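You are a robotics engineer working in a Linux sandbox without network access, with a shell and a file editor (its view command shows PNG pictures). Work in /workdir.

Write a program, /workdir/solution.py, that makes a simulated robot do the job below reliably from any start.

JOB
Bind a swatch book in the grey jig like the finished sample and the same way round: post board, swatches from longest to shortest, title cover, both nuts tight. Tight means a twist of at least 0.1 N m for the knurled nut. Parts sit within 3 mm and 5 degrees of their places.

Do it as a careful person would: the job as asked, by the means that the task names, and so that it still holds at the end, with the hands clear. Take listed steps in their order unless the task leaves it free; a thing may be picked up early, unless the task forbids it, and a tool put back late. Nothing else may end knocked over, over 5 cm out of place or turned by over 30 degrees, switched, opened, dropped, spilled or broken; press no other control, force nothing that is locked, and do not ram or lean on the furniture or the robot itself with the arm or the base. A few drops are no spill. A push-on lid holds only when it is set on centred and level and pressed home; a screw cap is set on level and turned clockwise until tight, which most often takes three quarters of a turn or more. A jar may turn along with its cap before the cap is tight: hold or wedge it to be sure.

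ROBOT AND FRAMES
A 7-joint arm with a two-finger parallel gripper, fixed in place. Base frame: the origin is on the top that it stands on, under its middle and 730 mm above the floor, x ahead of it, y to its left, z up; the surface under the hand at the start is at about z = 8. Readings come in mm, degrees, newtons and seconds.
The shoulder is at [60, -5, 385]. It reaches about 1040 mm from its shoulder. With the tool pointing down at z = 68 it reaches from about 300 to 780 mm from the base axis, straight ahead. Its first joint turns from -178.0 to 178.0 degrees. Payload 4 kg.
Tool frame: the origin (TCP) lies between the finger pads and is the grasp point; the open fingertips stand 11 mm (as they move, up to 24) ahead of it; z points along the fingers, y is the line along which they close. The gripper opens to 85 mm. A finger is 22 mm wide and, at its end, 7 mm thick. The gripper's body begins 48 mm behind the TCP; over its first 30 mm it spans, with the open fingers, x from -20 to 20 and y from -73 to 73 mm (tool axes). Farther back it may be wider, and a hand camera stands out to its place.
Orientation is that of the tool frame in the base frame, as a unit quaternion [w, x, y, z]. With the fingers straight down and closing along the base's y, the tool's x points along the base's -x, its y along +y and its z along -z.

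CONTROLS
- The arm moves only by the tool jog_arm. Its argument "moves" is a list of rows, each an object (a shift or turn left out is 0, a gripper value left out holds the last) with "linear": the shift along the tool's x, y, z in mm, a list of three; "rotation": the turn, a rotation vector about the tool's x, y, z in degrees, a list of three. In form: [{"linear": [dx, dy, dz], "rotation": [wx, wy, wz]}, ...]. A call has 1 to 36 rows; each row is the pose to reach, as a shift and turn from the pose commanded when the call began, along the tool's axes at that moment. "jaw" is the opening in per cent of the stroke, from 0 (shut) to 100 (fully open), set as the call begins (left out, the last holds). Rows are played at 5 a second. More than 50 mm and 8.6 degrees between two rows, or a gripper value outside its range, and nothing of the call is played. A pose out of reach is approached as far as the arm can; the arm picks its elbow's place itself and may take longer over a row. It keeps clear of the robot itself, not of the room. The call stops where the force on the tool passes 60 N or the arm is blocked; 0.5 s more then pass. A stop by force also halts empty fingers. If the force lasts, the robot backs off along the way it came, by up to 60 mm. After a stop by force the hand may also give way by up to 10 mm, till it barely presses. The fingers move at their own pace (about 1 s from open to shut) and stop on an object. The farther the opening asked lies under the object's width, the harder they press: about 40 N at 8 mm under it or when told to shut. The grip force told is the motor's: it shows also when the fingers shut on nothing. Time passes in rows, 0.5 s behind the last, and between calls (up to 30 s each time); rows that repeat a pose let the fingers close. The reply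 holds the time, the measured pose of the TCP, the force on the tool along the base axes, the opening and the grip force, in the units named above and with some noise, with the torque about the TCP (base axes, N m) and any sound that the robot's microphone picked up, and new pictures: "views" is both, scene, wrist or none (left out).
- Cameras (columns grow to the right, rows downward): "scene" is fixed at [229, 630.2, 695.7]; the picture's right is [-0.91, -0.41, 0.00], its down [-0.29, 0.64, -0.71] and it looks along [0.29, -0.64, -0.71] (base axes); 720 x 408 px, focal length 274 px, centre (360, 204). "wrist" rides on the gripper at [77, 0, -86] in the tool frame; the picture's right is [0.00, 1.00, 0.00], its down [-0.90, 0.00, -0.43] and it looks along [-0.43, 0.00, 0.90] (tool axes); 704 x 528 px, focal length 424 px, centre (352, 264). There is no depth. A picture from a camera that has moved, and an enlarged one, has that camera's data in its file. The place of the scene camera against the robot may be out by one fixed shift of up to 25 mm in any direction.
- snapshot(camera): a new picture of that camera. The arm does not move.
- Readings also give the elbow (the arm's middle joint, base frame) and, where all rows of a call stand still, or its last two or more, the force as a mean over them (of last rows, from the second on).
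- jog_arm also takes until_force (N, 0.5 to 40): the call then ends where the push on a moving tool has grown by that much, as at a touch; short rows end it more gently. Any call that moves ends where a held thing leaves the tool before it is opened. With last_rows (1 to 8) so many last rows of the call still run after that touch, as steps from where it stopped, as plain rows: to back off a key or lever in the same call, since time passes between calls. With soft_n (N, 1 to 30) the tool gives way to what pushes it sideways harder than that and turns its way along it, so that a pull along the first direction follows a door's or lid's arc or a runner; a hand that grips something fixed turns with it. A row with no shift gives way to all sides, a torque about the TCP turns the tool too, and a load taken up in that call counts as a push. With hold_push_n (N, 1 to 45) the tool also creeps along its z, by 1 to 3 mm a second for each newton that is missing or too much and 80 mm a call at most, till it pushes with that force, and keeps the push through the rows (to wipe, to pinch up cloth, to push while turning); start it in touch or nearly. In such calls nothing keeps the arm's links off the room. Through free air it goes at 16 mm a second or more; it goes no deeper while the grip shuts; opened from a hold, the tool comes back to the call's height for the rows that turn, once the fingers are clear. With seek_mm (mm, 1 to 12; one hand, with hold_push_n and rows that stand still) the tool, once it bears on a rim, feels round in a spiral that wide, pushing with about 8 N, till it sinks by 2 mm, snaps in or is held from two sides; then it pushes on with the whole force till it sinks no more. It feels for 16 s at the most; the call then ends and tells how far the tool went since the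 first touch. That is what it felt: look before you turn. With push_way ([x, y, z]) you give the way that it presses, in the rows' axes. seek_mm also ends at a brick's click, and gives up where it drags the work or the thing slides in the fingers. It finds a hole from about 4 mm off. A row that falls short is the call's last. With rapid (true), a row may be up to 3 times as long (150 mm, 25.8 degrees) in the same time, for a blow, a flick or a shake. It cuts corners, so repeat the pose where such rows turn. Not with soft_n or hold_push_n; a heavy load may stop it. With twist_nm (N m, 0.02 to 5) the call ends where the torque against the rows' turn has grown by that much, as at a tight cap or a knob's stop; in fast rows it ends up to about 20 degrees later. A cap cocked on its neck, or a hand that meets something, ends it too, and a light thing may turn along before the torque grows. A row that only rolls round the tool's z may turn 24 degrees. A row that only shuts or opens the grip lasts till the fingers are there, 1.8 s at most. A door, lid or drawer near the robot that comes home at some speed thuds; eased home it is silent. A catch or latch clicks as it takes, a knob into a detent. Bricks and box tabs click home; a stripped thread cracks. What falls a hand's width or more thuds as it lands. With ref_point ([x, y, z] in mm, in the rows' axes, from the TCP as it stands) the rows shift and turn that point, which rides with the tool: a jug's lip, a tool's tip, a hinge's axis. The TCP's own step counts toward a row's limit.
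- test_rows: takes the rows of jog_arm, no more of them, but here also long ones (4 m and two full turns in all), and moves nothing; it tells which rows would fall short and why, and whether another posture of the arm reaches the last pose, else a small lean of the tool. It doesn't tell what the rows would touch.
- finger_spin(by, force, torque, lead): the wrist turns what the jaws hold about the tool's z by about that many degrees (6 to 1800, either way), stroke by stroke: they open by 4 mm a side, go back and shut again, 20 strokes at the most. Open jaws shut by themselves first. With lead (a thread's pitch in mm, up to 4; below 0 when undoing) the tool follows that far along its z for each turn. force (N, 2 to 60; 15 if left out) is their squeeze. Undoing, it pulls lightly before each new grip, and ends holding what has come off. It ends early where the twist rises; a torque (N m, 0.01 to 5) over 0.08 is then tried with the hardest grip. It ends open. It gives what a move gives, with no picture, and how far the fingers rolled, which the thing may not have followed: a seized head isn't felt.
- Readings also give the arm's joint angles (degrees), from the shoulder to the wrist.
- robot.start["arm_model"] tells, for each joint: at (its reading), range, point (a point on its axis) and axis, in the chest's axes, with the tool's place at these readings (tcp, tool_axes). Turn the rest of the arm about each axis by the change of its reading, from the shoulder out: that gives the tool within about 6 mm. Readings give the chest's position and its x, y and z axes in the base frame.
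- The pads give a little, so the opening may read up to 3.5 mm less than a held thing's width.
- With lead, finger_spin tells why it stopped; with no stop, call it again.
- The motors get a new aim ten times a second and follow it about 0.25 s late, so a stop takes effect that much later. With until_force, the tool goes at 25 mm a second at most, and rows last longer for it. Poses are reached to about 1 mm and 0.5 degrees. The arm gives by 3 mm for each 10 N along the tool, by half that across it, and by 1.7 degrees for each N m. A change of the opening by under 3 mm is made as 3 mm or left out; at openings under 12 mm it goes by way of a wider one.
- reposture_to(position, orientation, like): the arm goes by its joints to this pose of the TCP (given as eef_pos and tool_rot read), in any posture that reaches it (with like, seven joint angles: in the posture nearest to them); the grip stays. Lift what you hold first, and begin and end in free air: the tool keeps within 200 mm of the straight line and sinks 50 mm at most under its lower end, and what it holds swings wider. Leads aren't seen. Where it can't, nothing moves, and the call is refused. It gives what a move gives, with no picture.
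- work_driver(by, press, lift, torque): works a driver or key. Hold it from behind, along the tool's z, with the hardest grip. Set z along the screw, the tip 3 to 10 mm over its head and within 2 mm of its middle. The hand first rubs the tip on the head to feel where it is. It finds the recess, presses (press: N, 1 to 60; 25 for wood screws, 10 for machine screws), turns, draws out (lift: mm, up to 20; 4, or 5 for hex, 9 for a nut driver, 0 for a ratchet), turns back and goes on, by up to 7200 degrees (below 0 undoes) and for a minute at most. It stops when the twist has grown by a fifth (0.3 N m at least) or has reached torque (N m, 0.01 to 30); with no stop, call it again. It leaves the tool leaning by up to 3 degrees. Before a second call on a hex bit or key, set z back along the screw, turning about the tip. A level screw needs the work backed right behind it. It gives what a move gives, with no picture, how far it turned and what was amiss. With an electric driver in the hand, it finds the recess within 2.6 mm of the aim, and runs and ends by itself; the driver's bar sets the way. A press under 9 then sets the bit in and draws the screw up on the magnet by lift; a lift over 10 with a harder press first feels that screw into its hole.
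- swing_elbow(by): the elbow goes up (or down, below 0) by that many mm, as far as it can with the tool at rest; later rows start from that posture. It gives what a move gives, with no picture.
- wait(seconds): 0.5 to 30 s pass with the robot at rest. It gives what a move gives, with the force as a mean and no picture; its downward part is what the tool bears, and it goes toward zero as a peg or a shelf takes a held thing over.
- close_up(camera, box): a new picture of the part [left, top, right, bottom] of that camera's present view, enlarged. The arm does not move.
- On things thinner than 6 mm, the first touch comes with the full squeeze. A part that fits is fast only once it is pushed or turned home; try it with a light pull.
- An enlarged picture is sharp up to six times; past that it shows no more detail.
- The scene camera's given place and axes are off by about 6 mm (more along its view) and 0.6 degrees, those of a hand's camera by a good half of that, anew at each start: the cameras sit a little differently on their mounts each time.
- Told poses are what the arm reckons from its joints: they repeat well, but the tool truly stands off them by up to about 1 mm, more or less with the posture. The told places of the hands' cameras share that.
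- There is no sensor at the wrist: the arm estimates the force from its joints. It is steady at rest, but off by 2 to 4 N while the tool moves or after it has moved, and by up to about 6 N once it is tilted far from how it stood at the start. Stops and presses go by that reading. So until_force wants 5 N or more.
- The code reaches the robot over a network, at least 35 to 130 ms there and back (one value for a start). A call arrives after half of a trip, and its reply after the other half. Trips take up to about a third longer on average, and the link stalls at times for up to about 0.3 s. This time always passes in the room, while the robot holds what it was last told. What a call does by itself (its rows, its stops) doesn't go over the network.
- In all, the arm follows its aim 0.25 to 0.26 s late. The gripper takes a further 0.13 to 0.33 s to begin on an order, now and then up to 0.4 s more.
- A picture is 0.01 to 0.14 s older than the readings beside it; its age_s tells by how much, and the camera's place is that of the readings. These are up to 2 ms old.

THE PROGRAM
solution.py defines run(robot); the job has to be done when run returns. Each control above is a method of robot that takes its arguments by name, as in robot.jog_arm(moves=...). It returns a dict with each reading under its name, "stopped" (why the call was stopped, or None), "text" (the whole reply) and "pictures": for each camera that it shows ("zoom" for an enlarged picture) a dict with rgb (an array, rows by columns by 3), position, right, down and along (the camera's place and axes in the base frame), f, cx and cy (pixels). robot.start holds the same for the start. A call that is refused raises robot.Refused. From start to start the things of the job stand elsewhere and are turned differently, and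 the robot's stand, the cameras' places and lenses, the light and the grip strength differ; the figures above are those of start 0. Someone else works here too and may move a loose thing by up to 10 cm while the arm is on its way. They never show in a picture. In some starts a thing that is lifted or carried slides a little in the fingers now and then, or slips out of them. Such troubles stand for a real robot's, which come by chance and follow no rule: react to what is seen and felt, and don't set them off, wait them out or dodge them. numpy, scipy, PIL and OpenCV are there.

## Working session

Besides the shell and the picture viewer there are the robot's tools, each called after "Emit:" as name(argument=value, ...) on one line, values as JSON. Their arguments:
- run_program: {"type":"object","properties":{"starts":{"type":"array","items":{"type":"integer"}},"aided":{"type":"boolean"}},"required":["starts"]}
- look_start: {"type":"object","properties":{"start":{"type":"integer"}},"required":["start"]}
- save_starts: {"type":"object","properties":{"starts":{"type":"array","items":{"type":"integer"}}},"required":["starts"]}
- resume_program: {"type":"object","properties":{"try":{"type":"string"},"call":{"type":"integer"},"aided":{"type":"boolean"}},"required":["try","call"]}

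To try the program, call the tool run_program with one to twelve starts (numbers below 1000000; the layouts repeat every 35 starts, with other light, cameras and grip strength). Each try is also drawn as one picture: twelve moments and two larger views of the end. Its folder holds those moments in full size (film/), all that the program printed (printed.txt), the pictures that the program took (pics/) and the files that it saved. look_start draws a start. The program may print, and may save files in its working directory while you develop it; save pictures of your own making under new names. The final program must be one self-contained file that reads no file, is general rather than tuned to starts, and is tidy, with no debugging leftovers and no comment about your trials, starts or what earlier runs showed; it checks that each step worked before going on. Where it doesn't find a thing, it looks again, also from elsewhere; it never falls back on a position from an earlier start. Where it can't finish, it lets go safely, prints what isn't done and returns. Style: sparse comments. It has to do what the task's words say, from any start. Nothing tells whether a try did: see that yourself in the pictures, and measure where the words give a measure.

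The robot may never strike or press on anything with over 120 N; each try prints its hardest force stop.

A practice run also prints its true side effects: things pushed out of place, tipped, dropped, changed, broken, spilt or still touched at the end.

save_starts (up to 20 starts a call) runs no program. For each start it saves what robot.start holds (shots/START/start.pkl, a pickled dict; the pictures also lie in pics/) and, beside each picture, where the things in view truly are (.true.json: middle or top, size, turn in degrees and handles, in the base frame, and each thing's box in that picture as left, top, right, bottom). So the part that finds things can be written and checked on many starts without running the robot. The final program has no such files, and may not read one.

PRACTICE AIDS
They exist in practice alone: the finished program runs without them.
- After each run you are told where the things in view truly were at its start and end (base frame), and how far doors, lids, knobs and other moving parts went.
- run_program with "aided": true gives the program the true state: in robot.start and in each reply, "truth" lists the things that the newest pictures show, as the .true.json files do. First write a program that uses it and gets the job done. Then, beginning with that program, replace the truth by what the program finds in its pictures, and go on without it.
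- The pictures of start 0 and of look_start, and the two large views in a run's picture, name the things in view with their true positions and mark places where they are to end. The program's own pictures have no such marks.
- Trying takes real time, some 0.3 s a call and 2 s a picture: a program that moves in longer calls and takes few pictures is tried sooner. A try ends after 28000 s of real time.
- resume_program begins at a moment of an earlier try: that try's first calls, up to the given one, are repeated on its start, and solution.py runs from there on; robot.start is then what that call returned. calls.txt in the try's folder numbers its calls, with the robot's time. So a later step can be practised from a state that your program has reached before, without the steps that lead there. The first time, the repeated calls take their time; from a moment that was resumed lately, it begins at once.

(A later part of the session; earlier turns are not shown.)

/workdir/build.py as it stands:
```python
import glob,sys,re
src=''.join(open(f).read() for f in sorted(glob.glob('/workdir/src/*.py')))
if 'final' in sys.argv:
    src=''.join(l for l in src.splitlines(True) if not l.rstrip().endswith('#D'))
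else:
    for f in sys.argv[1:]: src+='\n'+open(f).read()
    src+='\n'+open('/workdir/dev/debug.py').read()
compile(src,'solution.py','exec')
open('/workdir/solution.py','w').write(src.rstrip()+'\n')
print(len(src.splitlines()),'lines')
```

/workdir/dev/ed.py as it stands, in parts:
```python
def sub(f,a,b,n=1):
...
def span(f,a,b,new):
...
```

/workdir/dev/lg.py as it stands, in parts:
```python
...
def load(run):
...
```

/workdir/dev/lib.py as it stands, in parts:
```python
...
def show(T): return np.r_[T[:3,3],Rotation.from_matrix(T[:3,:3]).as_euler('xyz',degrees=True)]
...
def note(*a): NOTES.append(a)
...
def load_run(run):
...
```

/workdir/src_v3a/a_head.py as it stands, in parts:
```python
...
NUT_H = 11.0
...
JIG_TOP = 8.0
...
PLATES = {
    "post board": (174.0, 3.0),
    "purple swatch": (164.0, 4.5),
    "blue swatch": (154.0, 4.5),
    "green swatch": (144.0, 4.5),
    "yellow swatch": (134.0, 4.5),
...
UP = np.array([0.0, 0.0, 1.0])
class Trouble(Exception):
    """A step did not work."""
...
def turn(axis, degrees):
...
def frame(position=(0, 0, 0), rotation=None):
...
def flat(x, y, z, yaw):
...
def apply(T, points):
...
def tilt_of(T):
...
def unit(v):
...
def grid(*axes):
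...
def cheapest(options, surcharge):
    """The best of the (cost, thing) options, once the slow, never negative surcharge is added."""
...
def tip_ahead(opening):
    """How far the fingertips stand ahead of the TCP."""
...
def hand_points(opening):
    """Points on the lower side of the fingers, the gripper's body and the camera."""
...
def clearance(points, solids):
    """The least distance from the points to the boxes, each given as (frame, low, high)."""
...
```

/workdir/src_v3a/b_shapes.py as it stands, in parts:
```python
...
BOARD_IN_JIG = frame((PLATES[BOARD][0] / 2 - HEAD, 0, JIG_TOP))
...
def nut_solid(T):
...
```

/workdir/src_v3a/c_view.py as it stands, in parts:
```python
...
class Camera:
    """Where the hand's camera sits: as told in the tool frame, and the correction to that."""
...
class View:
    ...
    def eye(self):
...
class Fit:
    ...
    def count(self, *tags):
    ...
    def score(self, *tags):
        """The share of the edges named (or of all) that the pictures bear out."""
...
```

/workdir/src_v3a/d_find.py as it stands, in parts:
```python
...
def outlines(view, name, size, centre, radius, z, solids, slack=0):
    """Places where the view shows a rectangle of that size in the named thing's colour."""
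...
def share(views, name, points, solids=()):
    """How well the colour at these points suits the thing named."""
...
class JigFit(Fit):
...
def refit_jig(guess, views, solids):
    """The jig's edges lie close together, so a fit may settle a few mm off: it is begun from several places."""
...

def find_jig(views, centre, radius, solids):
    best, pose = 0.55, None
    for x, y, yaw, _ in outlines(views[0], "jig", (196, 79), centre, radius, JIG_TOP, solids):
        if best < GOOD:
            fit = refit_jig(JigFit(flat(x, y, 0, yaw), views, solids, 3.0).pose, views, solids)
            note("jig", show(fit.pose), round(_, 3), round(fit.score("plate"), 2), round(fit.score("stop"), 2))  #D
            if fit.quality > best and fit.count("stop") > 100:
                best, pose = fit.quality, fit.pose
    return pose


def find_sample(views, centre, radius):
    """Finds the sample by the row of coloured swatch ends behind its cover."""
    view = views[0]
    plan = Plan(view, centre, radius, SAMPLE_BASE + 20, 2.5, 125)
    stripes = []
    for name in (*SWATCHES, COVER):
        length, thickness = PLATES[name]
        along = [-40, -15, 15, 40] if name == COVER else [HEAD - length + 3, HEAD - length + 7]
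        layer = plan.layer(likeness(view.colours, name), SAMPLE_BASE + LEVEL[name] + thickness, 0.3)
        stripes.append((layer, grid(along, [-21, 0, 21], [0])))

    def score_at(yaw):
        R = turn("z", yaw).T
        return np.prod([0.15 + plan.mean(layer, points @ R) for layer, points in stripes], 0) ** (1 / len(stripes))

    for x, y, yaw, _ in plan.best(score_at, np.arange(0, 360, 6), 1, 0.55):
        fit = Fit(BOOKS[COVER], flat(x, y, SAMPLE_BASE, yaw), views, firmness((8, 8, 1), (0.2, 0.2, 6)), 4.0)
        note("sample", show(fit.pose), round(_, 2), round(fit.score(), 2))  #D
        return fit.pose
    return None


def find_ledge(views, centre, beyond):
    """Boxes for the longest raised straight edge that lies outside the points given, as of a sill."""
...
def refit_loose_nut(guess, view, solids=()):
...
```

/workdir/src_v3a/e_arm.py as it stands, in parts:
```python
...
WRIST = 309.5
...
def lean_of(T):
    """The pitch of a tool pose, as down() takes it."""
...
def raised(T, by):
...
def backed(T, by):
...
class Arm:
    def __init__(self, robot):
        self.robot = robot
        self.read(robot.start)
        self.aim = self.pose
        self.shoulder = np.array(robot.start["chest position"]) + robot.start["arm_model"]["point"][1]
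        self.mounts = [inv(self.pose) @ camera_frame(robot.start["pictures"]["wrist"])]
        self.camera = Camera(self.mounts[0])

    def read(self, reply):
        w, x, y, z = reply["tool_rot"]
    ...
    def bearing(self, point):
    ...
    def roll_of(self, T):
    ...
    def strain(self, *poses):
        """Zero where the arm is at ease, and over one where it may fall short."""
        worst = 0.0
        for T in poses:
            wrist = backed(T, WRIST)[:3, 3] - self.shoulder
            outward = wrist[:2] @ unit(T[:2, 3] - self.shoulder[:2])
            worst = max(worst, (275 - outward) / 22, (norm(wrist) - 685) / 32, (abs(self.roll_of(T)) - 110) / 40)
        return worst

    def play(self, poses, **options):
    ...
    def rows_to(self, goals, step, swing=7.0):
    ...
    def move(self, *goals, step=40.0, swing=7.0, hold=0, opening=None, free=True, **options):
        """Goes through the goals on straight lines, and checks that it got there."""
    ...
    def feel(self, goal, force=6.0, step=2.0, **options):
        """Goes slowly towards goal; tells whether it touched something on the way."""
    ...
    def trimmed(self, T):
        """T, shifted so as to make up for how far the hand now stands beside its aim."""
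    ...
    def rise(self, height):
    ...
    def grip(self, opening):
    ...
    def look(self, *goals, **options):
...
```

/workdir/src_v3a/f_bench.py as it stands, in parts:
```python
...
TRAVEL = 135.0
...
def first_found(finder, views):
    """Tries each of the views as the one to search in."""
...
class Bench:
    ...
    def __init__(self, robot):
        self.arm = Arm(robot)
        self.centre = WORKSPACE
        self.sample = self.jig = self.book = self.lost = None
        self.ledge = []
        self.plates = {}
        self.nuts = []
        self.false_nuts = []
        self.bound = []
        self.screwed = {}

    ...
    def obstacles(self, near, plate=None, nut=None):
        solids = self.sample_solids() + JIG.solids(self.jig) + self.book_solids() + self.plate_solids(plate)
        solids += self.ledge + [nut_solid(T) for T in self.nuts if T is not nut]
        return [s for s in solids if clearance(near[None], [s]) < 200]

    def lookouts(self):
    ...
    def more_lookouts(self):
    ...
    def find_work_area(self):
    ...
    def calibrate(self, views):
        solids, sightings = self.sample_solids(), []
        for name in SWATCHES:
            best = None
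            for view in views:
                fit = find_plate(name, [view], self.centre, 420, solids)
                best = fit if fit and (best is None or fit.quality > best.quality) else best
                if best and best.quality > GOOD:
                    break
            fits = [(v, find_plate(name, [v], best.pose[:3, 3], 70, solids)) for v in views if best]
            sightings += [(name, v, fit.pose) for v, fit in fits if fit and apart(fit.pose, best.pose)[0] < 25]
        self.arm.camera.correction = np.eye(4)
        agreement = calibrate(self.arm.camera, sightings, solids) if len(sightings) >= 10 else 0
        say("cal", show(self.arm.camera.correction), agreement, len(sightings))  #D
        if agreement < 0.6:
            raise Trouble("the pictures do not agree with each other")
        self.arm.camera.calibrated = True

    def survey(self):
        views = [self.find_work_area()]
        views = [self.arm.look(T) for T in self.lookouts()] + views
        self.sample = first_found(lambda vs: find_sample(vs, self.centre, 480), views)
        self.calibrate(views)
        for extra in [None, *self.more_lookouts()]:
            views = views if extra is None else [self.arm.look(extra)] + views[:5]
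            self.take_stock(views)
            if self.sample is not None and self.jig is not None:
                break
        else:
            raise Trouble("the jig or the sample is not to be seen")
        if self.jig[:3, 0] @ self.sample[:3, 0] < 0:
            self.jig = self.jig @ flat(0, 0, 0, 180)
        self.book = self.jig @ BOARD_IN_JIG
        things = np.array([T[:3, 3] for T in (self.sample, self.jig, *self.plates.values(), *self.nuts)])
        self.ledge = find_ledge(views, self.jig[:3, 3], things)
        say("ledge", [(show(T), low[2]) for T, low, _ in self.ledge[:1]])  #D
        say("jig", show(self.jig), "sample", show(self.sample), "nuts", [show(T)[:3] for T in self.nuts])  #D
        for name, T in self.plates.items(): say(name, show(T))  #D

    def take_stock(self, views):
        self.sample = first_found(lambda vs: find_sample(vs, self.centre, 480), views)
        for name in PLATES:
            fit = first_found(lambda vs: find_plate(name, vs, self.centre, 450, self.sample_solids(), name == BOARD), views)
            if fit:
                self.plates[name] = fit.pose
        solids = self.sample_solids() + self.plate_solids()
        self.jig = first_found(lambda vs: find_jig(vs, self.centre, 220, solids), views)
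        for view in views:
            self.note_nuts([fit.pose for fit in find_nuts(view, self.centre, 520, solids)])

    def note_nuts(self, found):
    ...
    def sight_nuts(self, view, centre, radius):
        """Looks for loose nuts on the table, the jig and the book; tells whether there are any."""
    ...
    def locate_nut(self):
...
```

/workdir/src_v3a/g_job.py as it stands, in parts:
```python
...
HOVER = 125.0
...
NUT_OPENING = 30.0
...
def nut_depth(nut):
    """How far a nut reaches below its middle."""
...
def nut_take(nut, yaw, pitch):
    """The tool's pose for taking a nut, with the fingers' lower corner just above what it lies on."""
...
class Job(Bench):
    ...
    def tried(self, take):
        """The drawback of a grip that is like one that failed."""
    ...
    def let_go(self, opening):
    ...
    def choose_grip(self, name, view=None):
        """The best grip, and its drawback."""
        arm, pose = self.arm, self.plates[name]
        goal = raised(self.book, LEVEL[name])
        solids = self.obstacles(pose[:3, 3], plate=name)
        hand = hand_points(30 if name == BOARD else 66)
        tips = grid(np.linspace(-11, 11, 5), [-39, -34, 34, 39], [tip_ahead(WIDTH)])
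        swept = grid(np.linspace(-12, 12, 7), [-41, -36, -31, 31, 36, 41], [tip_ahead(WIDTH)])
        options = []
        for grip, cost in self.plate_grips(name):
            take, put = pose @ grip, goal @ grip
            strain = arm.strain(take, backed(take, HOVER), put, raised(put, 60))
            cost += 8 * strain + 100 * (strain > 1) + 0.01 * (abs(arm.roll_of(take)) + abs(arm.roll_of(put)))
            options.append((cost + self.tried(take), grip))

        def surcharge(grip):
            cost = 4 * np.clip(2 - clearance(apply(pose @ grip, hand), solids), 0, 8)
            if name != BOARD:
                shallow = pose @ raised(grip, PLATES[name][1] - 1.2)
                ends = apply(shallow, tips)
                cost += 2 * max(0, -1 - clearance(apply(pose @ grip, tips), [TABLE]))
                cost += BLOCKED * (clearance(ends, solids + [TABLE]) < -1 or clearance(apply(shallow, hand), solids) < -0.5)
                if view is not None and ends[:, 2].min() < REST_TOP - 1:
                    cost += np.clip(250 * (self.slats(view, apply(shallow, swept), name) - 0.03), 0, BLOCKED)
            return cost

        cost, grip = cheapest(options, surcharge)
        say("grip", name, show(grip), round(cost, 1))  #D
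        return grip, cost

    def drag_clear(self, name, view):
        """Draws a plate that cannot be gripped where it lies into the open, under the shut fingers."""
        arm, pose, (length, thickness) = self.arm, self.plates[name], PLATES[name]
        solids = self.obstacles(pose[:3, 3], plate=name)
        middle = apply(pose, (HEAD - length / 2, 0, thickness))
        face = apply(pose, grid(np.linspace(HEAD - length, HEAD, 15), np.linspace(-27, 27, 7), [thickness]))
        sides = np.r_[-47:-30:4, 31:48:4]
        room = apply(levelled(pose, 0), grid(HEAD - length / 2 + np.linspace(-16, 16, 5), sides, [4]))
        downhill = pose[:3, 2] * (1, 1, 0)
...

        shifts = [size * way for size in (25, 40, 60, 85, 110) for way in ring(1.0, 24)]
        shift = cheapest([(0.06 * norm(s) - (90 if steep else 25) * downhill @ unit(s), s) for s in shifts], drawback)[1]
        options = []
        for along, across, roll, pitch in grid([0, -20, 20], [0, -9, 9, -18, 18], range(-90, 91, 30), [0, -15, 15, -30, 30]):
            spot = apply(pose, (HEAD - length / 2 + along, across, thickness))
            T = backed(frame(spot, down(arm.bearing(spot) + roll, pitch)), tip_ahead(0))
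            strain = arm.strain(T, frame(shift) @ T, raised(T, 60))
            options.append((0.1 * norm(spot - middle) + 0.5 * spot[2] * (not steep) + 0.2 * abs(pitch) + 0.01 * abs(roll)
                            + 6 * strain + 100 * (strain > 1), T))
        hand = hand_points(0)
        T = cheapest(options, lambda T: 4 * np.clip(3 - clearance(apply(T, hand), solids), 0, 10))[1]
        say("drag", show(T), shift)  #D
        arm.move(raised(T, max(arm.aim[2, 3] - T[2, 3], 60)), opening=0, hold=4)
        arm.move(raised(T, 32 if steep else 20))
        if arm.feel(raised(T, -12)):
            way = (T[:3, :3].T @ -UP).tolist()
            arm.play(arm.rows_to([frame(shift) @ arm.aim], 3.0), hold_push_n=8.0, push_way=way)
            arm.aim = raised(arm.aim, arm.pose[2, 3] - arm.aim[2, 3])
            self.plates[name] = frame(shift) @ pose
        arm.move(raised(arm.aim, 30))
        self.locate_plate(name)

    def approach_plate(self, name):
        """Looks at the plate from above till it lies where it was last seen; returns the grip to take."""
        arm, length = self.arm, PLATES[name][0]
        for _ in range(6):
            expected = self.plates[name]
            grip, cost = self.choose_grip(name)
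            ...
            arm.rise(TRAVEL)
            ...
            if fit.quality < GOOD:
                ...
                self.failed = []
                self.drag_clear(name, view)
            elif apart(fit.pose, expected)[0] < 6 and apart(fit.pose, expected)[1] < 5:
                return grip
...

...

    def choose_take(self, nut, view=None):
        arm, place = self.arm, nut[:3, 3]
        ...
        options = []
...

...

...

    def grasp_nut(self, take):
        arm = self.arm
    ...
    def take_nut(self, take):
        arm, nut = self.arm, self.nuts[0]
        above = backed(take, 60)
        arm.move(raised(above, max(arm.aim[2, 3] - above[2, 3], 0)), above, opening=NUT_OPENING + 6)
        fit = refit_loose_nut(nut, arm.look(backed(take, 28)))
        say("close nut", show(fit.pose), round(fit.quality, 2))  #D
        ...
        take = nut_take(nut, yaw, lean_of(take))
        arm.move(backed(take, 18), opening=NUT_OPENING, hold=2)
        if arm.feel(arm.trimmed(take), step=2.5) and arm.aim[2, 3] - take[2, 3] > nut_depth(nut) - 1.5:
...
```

```bash
cd /workdir/dev && cat ed.py && cat > /tmp/e1.py <<'EOF'
from ed import *
# jig: best candidate over all views
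span('d_find.py','def find_jig(','def find_sample(','''def find_jig(views, centre, radius, solids):
    best, pose = 0.42, None
    for view in views:
        for x, y, yaw, _ in outlines(view, "jig", (196, 79), centre, radius, JIG_TOP, solids):
            fit = refit_jig(JigFit(flat(x, y, 0, yaw), views, solids, 3.0).pose, views, solids)
            note("jig", show(fit.pose), round(_, 3), round(fit.score("plate"), 2), round(fit.score("stop"), 2))  #D
            if fit.quality > best and fit.count("stop") > 100 and abs(fit.pose[2, 3]) < 2.5:
                best, pose = fit.quality, fit.pose
            if best > 0.6:
                return pose
    return pose


''')
sub('f_bench.py','self.jig = first_found(lambda vs: find_jig(vs, self.centre, 220, solids), views)','self.jig = find_jig(views, self.centre, 220, solids)')
sub('f_bench.py','''        self.arm.camera.correction = np.eye(4)
        agreement =''','''        agreement =''')
sub('f_bench.py','''    def survey(self):
        views = [self.find_work_area()]
''','''    def survey(self):
        self.arm.camera = Camera(self.arm.camera.told)
        views = [self.find_work_area()]
''')
# elbow and wrist keep off the wall
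sub('e_arm.py','''        self.camera = Camera(self.mounts[0])
''','''        self.camera = Camera(self.mounts[0])
        self.ledge = []
''')
sub('e_arm.py','''        """Zero where the arm is at ease, and over one where it may fall short."""
        worst = 0.0
        for T in poses:
            wrist = backed(T, WRIST)[:3, 3] - self.shoulder
            outward = wrist[:2] @ unit(T[:2, 3] - self.shoulder[:2])
            worst = max(worst, (275 - outward) / 22, (norm(wrist) - 685) / 32, (abs(self.roll_of(T)) - 110) / 40)
        return worst
''','''        """Zero where the arm is at ease, and over one where it may fall short or touch the wall."""
        worst = 0.0
        for T in poses:
            wrist, roll = backed(T, WRIST)[:3, 3] - self.shoulder, self.roll_of(T)
            outward = wrist[:2] @ unit(T[:2, 3] - self.shoulder[:2])
            worst = max(worst, (275 - outward) / 22, (norm(wrist) - 685) / 32, (abs(roll) - 110) / 40)
            for wall, _, _ in self.ledge[:1]:
                # The elbow swings against the hand's roll.
                elbow = 0.6 * wrist + np.clip(1.3 * roll, -80, 80) * unit(np.cross(wrist, UP))
                edge = wall[:3, 0] @ (wall[:3, 3] - self.shoulder)
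                worst = max(worst, (max(wall[:3, 0] @ wrist, wall[:3, 0] @ elbow + 65) - edge + 10) / 30)
        return worst
''')
sub('f_bench.py','''        self.ledge = []
''','')
sub('f_bench.py','solids += self.ledge + [','solids += self.arm.ledge + [')
sub('f_bench.py','self.ledge = find_ledge(','self.arm.ledge = find_ledge(')
sub('f_bench.py','in self.ledge[:1]','in self.arm.ledge[:1]')
# drags
sub('g_job.py','def drag_clear(self, name, view):','def drag_clear(self, name, view, again):')
sub('g_job.py','''        options = []
        for along, across, roll, pitch in grid([0, -20, 20], [0, -9, 9, -18, 18], range(-90, 91, 30), [0, -15, 15, -30, 30]):
''','''        # Pressing low spares a rest under the plate, but the fingers slide off a slope unless they press high.
        height_cost = -0.6 if steep or again else 0.5
        options = []
        for along, across, roll, pitch in grid([0, -20, 20], range(-18, 19, 6), range(-90, 91, 30), [0, -15, 15, -30, 30]):
''')
sub('g_job.py','0.5 * spot[2] * (not steep) + 0.2','height_cost * spot[2] + 0.2')
sub('g_job.py','arm.play(arm.rows_to([frame(shift) @ arm.aim], 3.0), hold','arm.play(arm.rows_to([frame(shift) @ arm.aim], 3.2), hold')
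sub('g_job.py','''        arm, length = self.arm, PLATES[name][0]
        for _ in range(6):
''','''        arm, length, drags = self.arm, PLATES[name][0], 0
        for _ in range(6):
''')
sub('g_job.py','''                self.drag_clear(name, view)
''','''                self.drag_clear(name, view, drags % 2)
                drags += 1
''')
EOF
PYTHONPATH=. python3 /tmp/e1.py && cd .. && python3 build.py
```

```text
def sub(f,a,b,n=1):
    f='/workdir/src/'+f; s=open(f).read(); assert s.count(a)>=1,(f,a)
    assert n==0 or s.count(a)==n,(f,a,s.count(a)); open(f,'w').write(s.replace(a,b))
def span(f,a,b,new):
    f='/workdir/src/'+f; s=open(f).read(); i=s.index(a); j=s.index(b,i) if b else len(s); open(f,'w').write(s[:i]+new+s[j:])
1968 lines
```

```bash
cd /workdir/dev && cat > /tmp/e2.py <<'EOF'
from ed import *
span('g_job.py','    def choose_take(self','    def grasp_nut(','''    def choose_take(self, nut, view=None, aside=None):
        """The best pose for taking a nut by its knurling, or else by its faces and shifted aside."""
        arm, place = self.arm, nut[:3, 3]
        solids = self.obstacles(place, nut=nut)
        hand = hand_points(NUT_OPENING)
        tips = grid(np.linspace(-12, 12, 7), [-24, -20, -16, -13, 13, 16, 20, 24], [tip_ahead(NUT_OPENING) - 4])
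        yaws = arm.bearing(place) + np.arange(-150, 151, 10)
        if tilt_of(nut) > 10:
            yaws = np.degrees(np.arctan2(nut[1, 2], nut[0, 2])) + np.array([0, 180]) + 90 * (aside is not None)
        options = []
        for yaw, pitch in grid(yaws, range(-36, 37, 4)):
            take = nut_take(nut if aside is None else frame(aside) @ nut, yaw, pitch)
            strain = arm.strain(take, backed(take, 60), backed(take, HOVER - 15))
            options.append((6 * strain + 100 * (strain > 1) + 0.25 * abs(pitch) + 0.01 * abs(arm.roll_of(take))
                            + self.tried(take), take))

        def surcharge(take):
            cost = 3 * np.clip(4 - clearance(apply(take, hand), solids), 0, 12)
            cost += sum(10 * max(0, 3 - clearance(apply(backed(take, by), hand), solids)) for by in (28, 45, 60))
            return cost + (0 if view is None else 30 * share([view], "wood", apply(take, tips), [nut_solid(nut)]))

        cost, take = cheapest(options, surcharge)
        say("nut take", show(take), round(cost, 1))  #D
        return take

    def pick_nut(self):
        """Takes a loose nut; returns the grip."""
        arm = self.arm
        self.false_nuts = []
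        if self.round or not self.nuts:
            self.locate_nut()
        for _ in range(6):
            expected = self.nuts[0]
            arm.rise(TRAVEL)
            view = arm.look(backed(self.choose_take(expected), HOVER - 15), opening=66)
            self.nuts.pop(0)
            fit = refit_loose_nut(expected, view)
            say("hover nut", show(fit.pose), round(fit.quality, 2))  #D
            if fit.quality > 0.6:
                nut = fit.pose
                self.note_nuts([nut])
                take = self.choose_take(nut, view)
                shallow = apply(raised(take, nut_depth(nut) - 2), hand_points(NUT_OPENING))
                if tilt_of(nut) < 70 or clearance(shallow, self.obstacles(nut[:3, 3], nut=nut)) > 0.5:
                    return self.take_nut(take)
                self.free_nut(nut)
                continue
            self.lost = expected
            nearby = self.sight_nuts(view, expected[:3, 3], 130)
            self.false_nuts.append(expected[:3, 3])
            if not nearby:
                self.locate_nut()
        raise Trouble("the nut is not where it was seen")

    def hover_over(self, take, opening):
        above = backed(take, 60)
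        self.arm.move(raised(above, max(self.arm.aim[2, 3] - above[2, 3], 0)), above, opening=opening)

    def free_nut(self, nut):
        """Takes a nut that has rolled against something by its faces, and sets it down in the open."""
        arm, solids = self.arm, self.obstacles(nut[:3, 3], nut=nut)
        way = unit(np.cross(nut[:3, 2], UP))
        way = max((way, -way), key=lambda way: clearance(nut[None, :3, 3] + 25 * way, solids))
        take = self.choose_take(nut, aside=5 * way)
        self.hover_over(take, NUT_H + 12)
        arm.move(backed(take, 28), hold=1)
        arm.feel(arm.trimmed(take), step=2.5)
        arm.grip(NUT_H - 5.5)
        there = frame(40 * way) @ arm.aim
        arm.move(raised(arm.aim, 12), raised(there, 12), step=10)
        arm.feel(there)
        self.let_go(NUT_H + 12)
        self.nuts[0] = frame(40 * way) @ nut

''')
sub('g_job.py','''        above = backed(take, 60)
        arm.move(raised(above, max(arm.aim[2, 3] - above[2, 3], 0)), above, opening=NUT_OPENING + 6)
        fit = refit_loose_nut(nut, arm.look(backed(take, 28)))''','''        self.hover_over(take, NUT_OPENING + 6)
        fit = refit_loose_nut(nut, arm.look(backed(take, 28)))''')
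sub('g_job.py','arm.move(backed(take, 18), opening=NUT_OPENING, hold=2)','arm.move(backed(take, 26), opening=NUT_OPENING, hold=2)')
EOF
PYTHONPATH=. python3 /tmp/e2.py && cd .. && python3 build.py && cat > dev/t_plan.py <<'EOF'
from lib import *
def say(*a): print('##',*a)
class R: 
    start=pickle.load(open(sorted(glob.glob('/workdir/shots/*/start.pkl'))[0],'rb')); Refused=Exception
P,view,jig,sample,log=load_run('018_start36')
j=Job(R()); j.jig=jig; j.sample=sample; j.book=jig@BOARD_IN_JIG; j.bound=list(PLATES)
T=flat(866,-141.5,0,-90); j.arm.ledge=[(T,(-1,-2e3,18),(500,2e3,60)),(T,(90,-2e3,0),(500,2e3,900))]
nut=frame((626.65,-78.44,9.45),Rotation.from_euler('xyz',[-176.5,89.99,-66.75],degrees=True).as_matrix()); j.nuts=[nut]
t=time.time(); take=j.choose_take(nut); print(time.time()-t)
sh=apply(raised(take, nut_depth(nut) - 2), hand_points(NUT_OPENING)); print(clearance(sh,j.obstacles(nut[:3,3],nut=nut)))
way = unit(np.cross(nut[:3, 2], UP)); solids=j.obstacles(nut[:3,3],nut=nut)
way = max((way, -way), key=lambda way: clearance(nut[None, :3, 3] + 25 * way, solids)); print(way)
take=j.choose_take(nut,aside=5*way); print(clearance(apply(take,hand_points(23)),solids), j.arm.strain(take))
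for T in j.lookouts()+j.more_lookouts(): print(show(T), j.arm.strain(T))
EOF
cd dev && python3 t_plan.py
```

```text
1995 lines
0.2620220184326172
-12.143295761191894
[ 0.94  0.34 -0.  ]
-4.053474167023751 0.0
[490.  40. 440. 180. -25.   0.] 0.0
[670.  40. 300. 180. -25.   0.] 0.0
[520.  40. 260. 180.   0.  80.] 0.0
[460.  40. 230. 180.   0.   0.] 0.0
[520.  40. 260. 180.   0. -80.] 0.0
[670. 150. 240. 180. -20.   0.] 0.0
[670. -70. 240. 180. -20.   0.] 0.0
[520. -70. 240. 180. -10.   0.] 0.0
[410. -70. 240. 180.   0.   0.] 0.0
[410. 170. 240. 180.   0.   0.] 0.0
[520. 170. 240. 180. -10.   0.] 0.0
```

```bash
cd /workdir/dev && cat > /tmp/e3.py <<'EOF'
from ed import *
span('g_job.py','    def choose_take(self','        def surcharge(take):','''    def nut_takes(self, nut):
        yaws = self.arm.bearing(nut[:3, 3]) + np.arange(-150, 151, 10)
        if tilt_of(nut) > 10:
            yaws = np.degrees(np.arctan2(nut[1, 2], nut[0, 2])) + np.array([0, 180])
        return [nut_take(nut, yaw, pitch) for yaw, pitch in grid(yaws, range(-36, 37, 4))]

    def choose_take(self, nut, view=None, takes=None):
        arm, solids = self.arm, self.obstacles(nut[:3, 3], nut=nut)
        hand = hand_points(NUT_OPENING)
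        tips = grid(np.linspace(-12, 12, 7), [-24, -20, -16, -13, 13, 16, 20, 24], [tip_ahead(NUT_OPENING) - 4])
        options = []
        for take in takes or self.nut_takes(nut):
            strain = arm.strain(take, backed(take, 60), backed(take, HOVER - 15))
            options.append((6 * strain + 100 * (strain > 1) + 0.25 * abs(lean_of(take)) + 0.01 * abs(arm.roll_of(take))
                            + self.tried(take), take))

''')
sub('g_job.py','''        take = self.choose_take(nut, aside=5 * way)
        self.hover_over(take, NUT_H + 12)
''','''        yaws = np.degrees(np.arctan2(way[1], way[0])) + np.arange(-30, 31, 15)
        take = self.choose_take(nut, takes=[frame(turn("z", yaw) @ (6, 0, 0)) @ nut_take(nut, yaw + about, pitch)
                                            for yaw, about, pitch in grid(yaws, [0, 180], range(-24, 25, 8))])
        self.hover_over(take, 26)
''')
sub('g_job.py','''        self.let_go(NUT_H + 12)
''','''        self.let_go(26)
''')
EOF
PYTHONPATH=. python3 /tmp/e3.py && sed -i 's/^take=j.choose_take(nut,aside=5\*way);/yaws = np.degrees(np.arctan2(way[1], way[0])) + np.arange(-30, 31, 15); take=j.choose_take(nut,takes=[frame(turn("z", yaw) @ (6, 0, 0)) @ nut_take(nut, yaw + about, pitch) for yaw, about, pitch in grid(yaws, [0, 180], range(-24, 25, 8))]); flush();/; s/hand_points(23)/hand_points(26)/' t_plan.py && python3 t_plan.py | head -6 && cd .. && python3 build.py
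```

```text
0.25471925735473633
-12.143295761191894
[ 0.94  0.34 -0.  ]
    ## nut take [627.76 -81.54  27.51 180.     8.   -70.25] 130.9
    ## nut take [632.55 -79.51  26.35 180.     0.   -10.25] 0.0
5.6182300694478045 0.0
1997 lines
```

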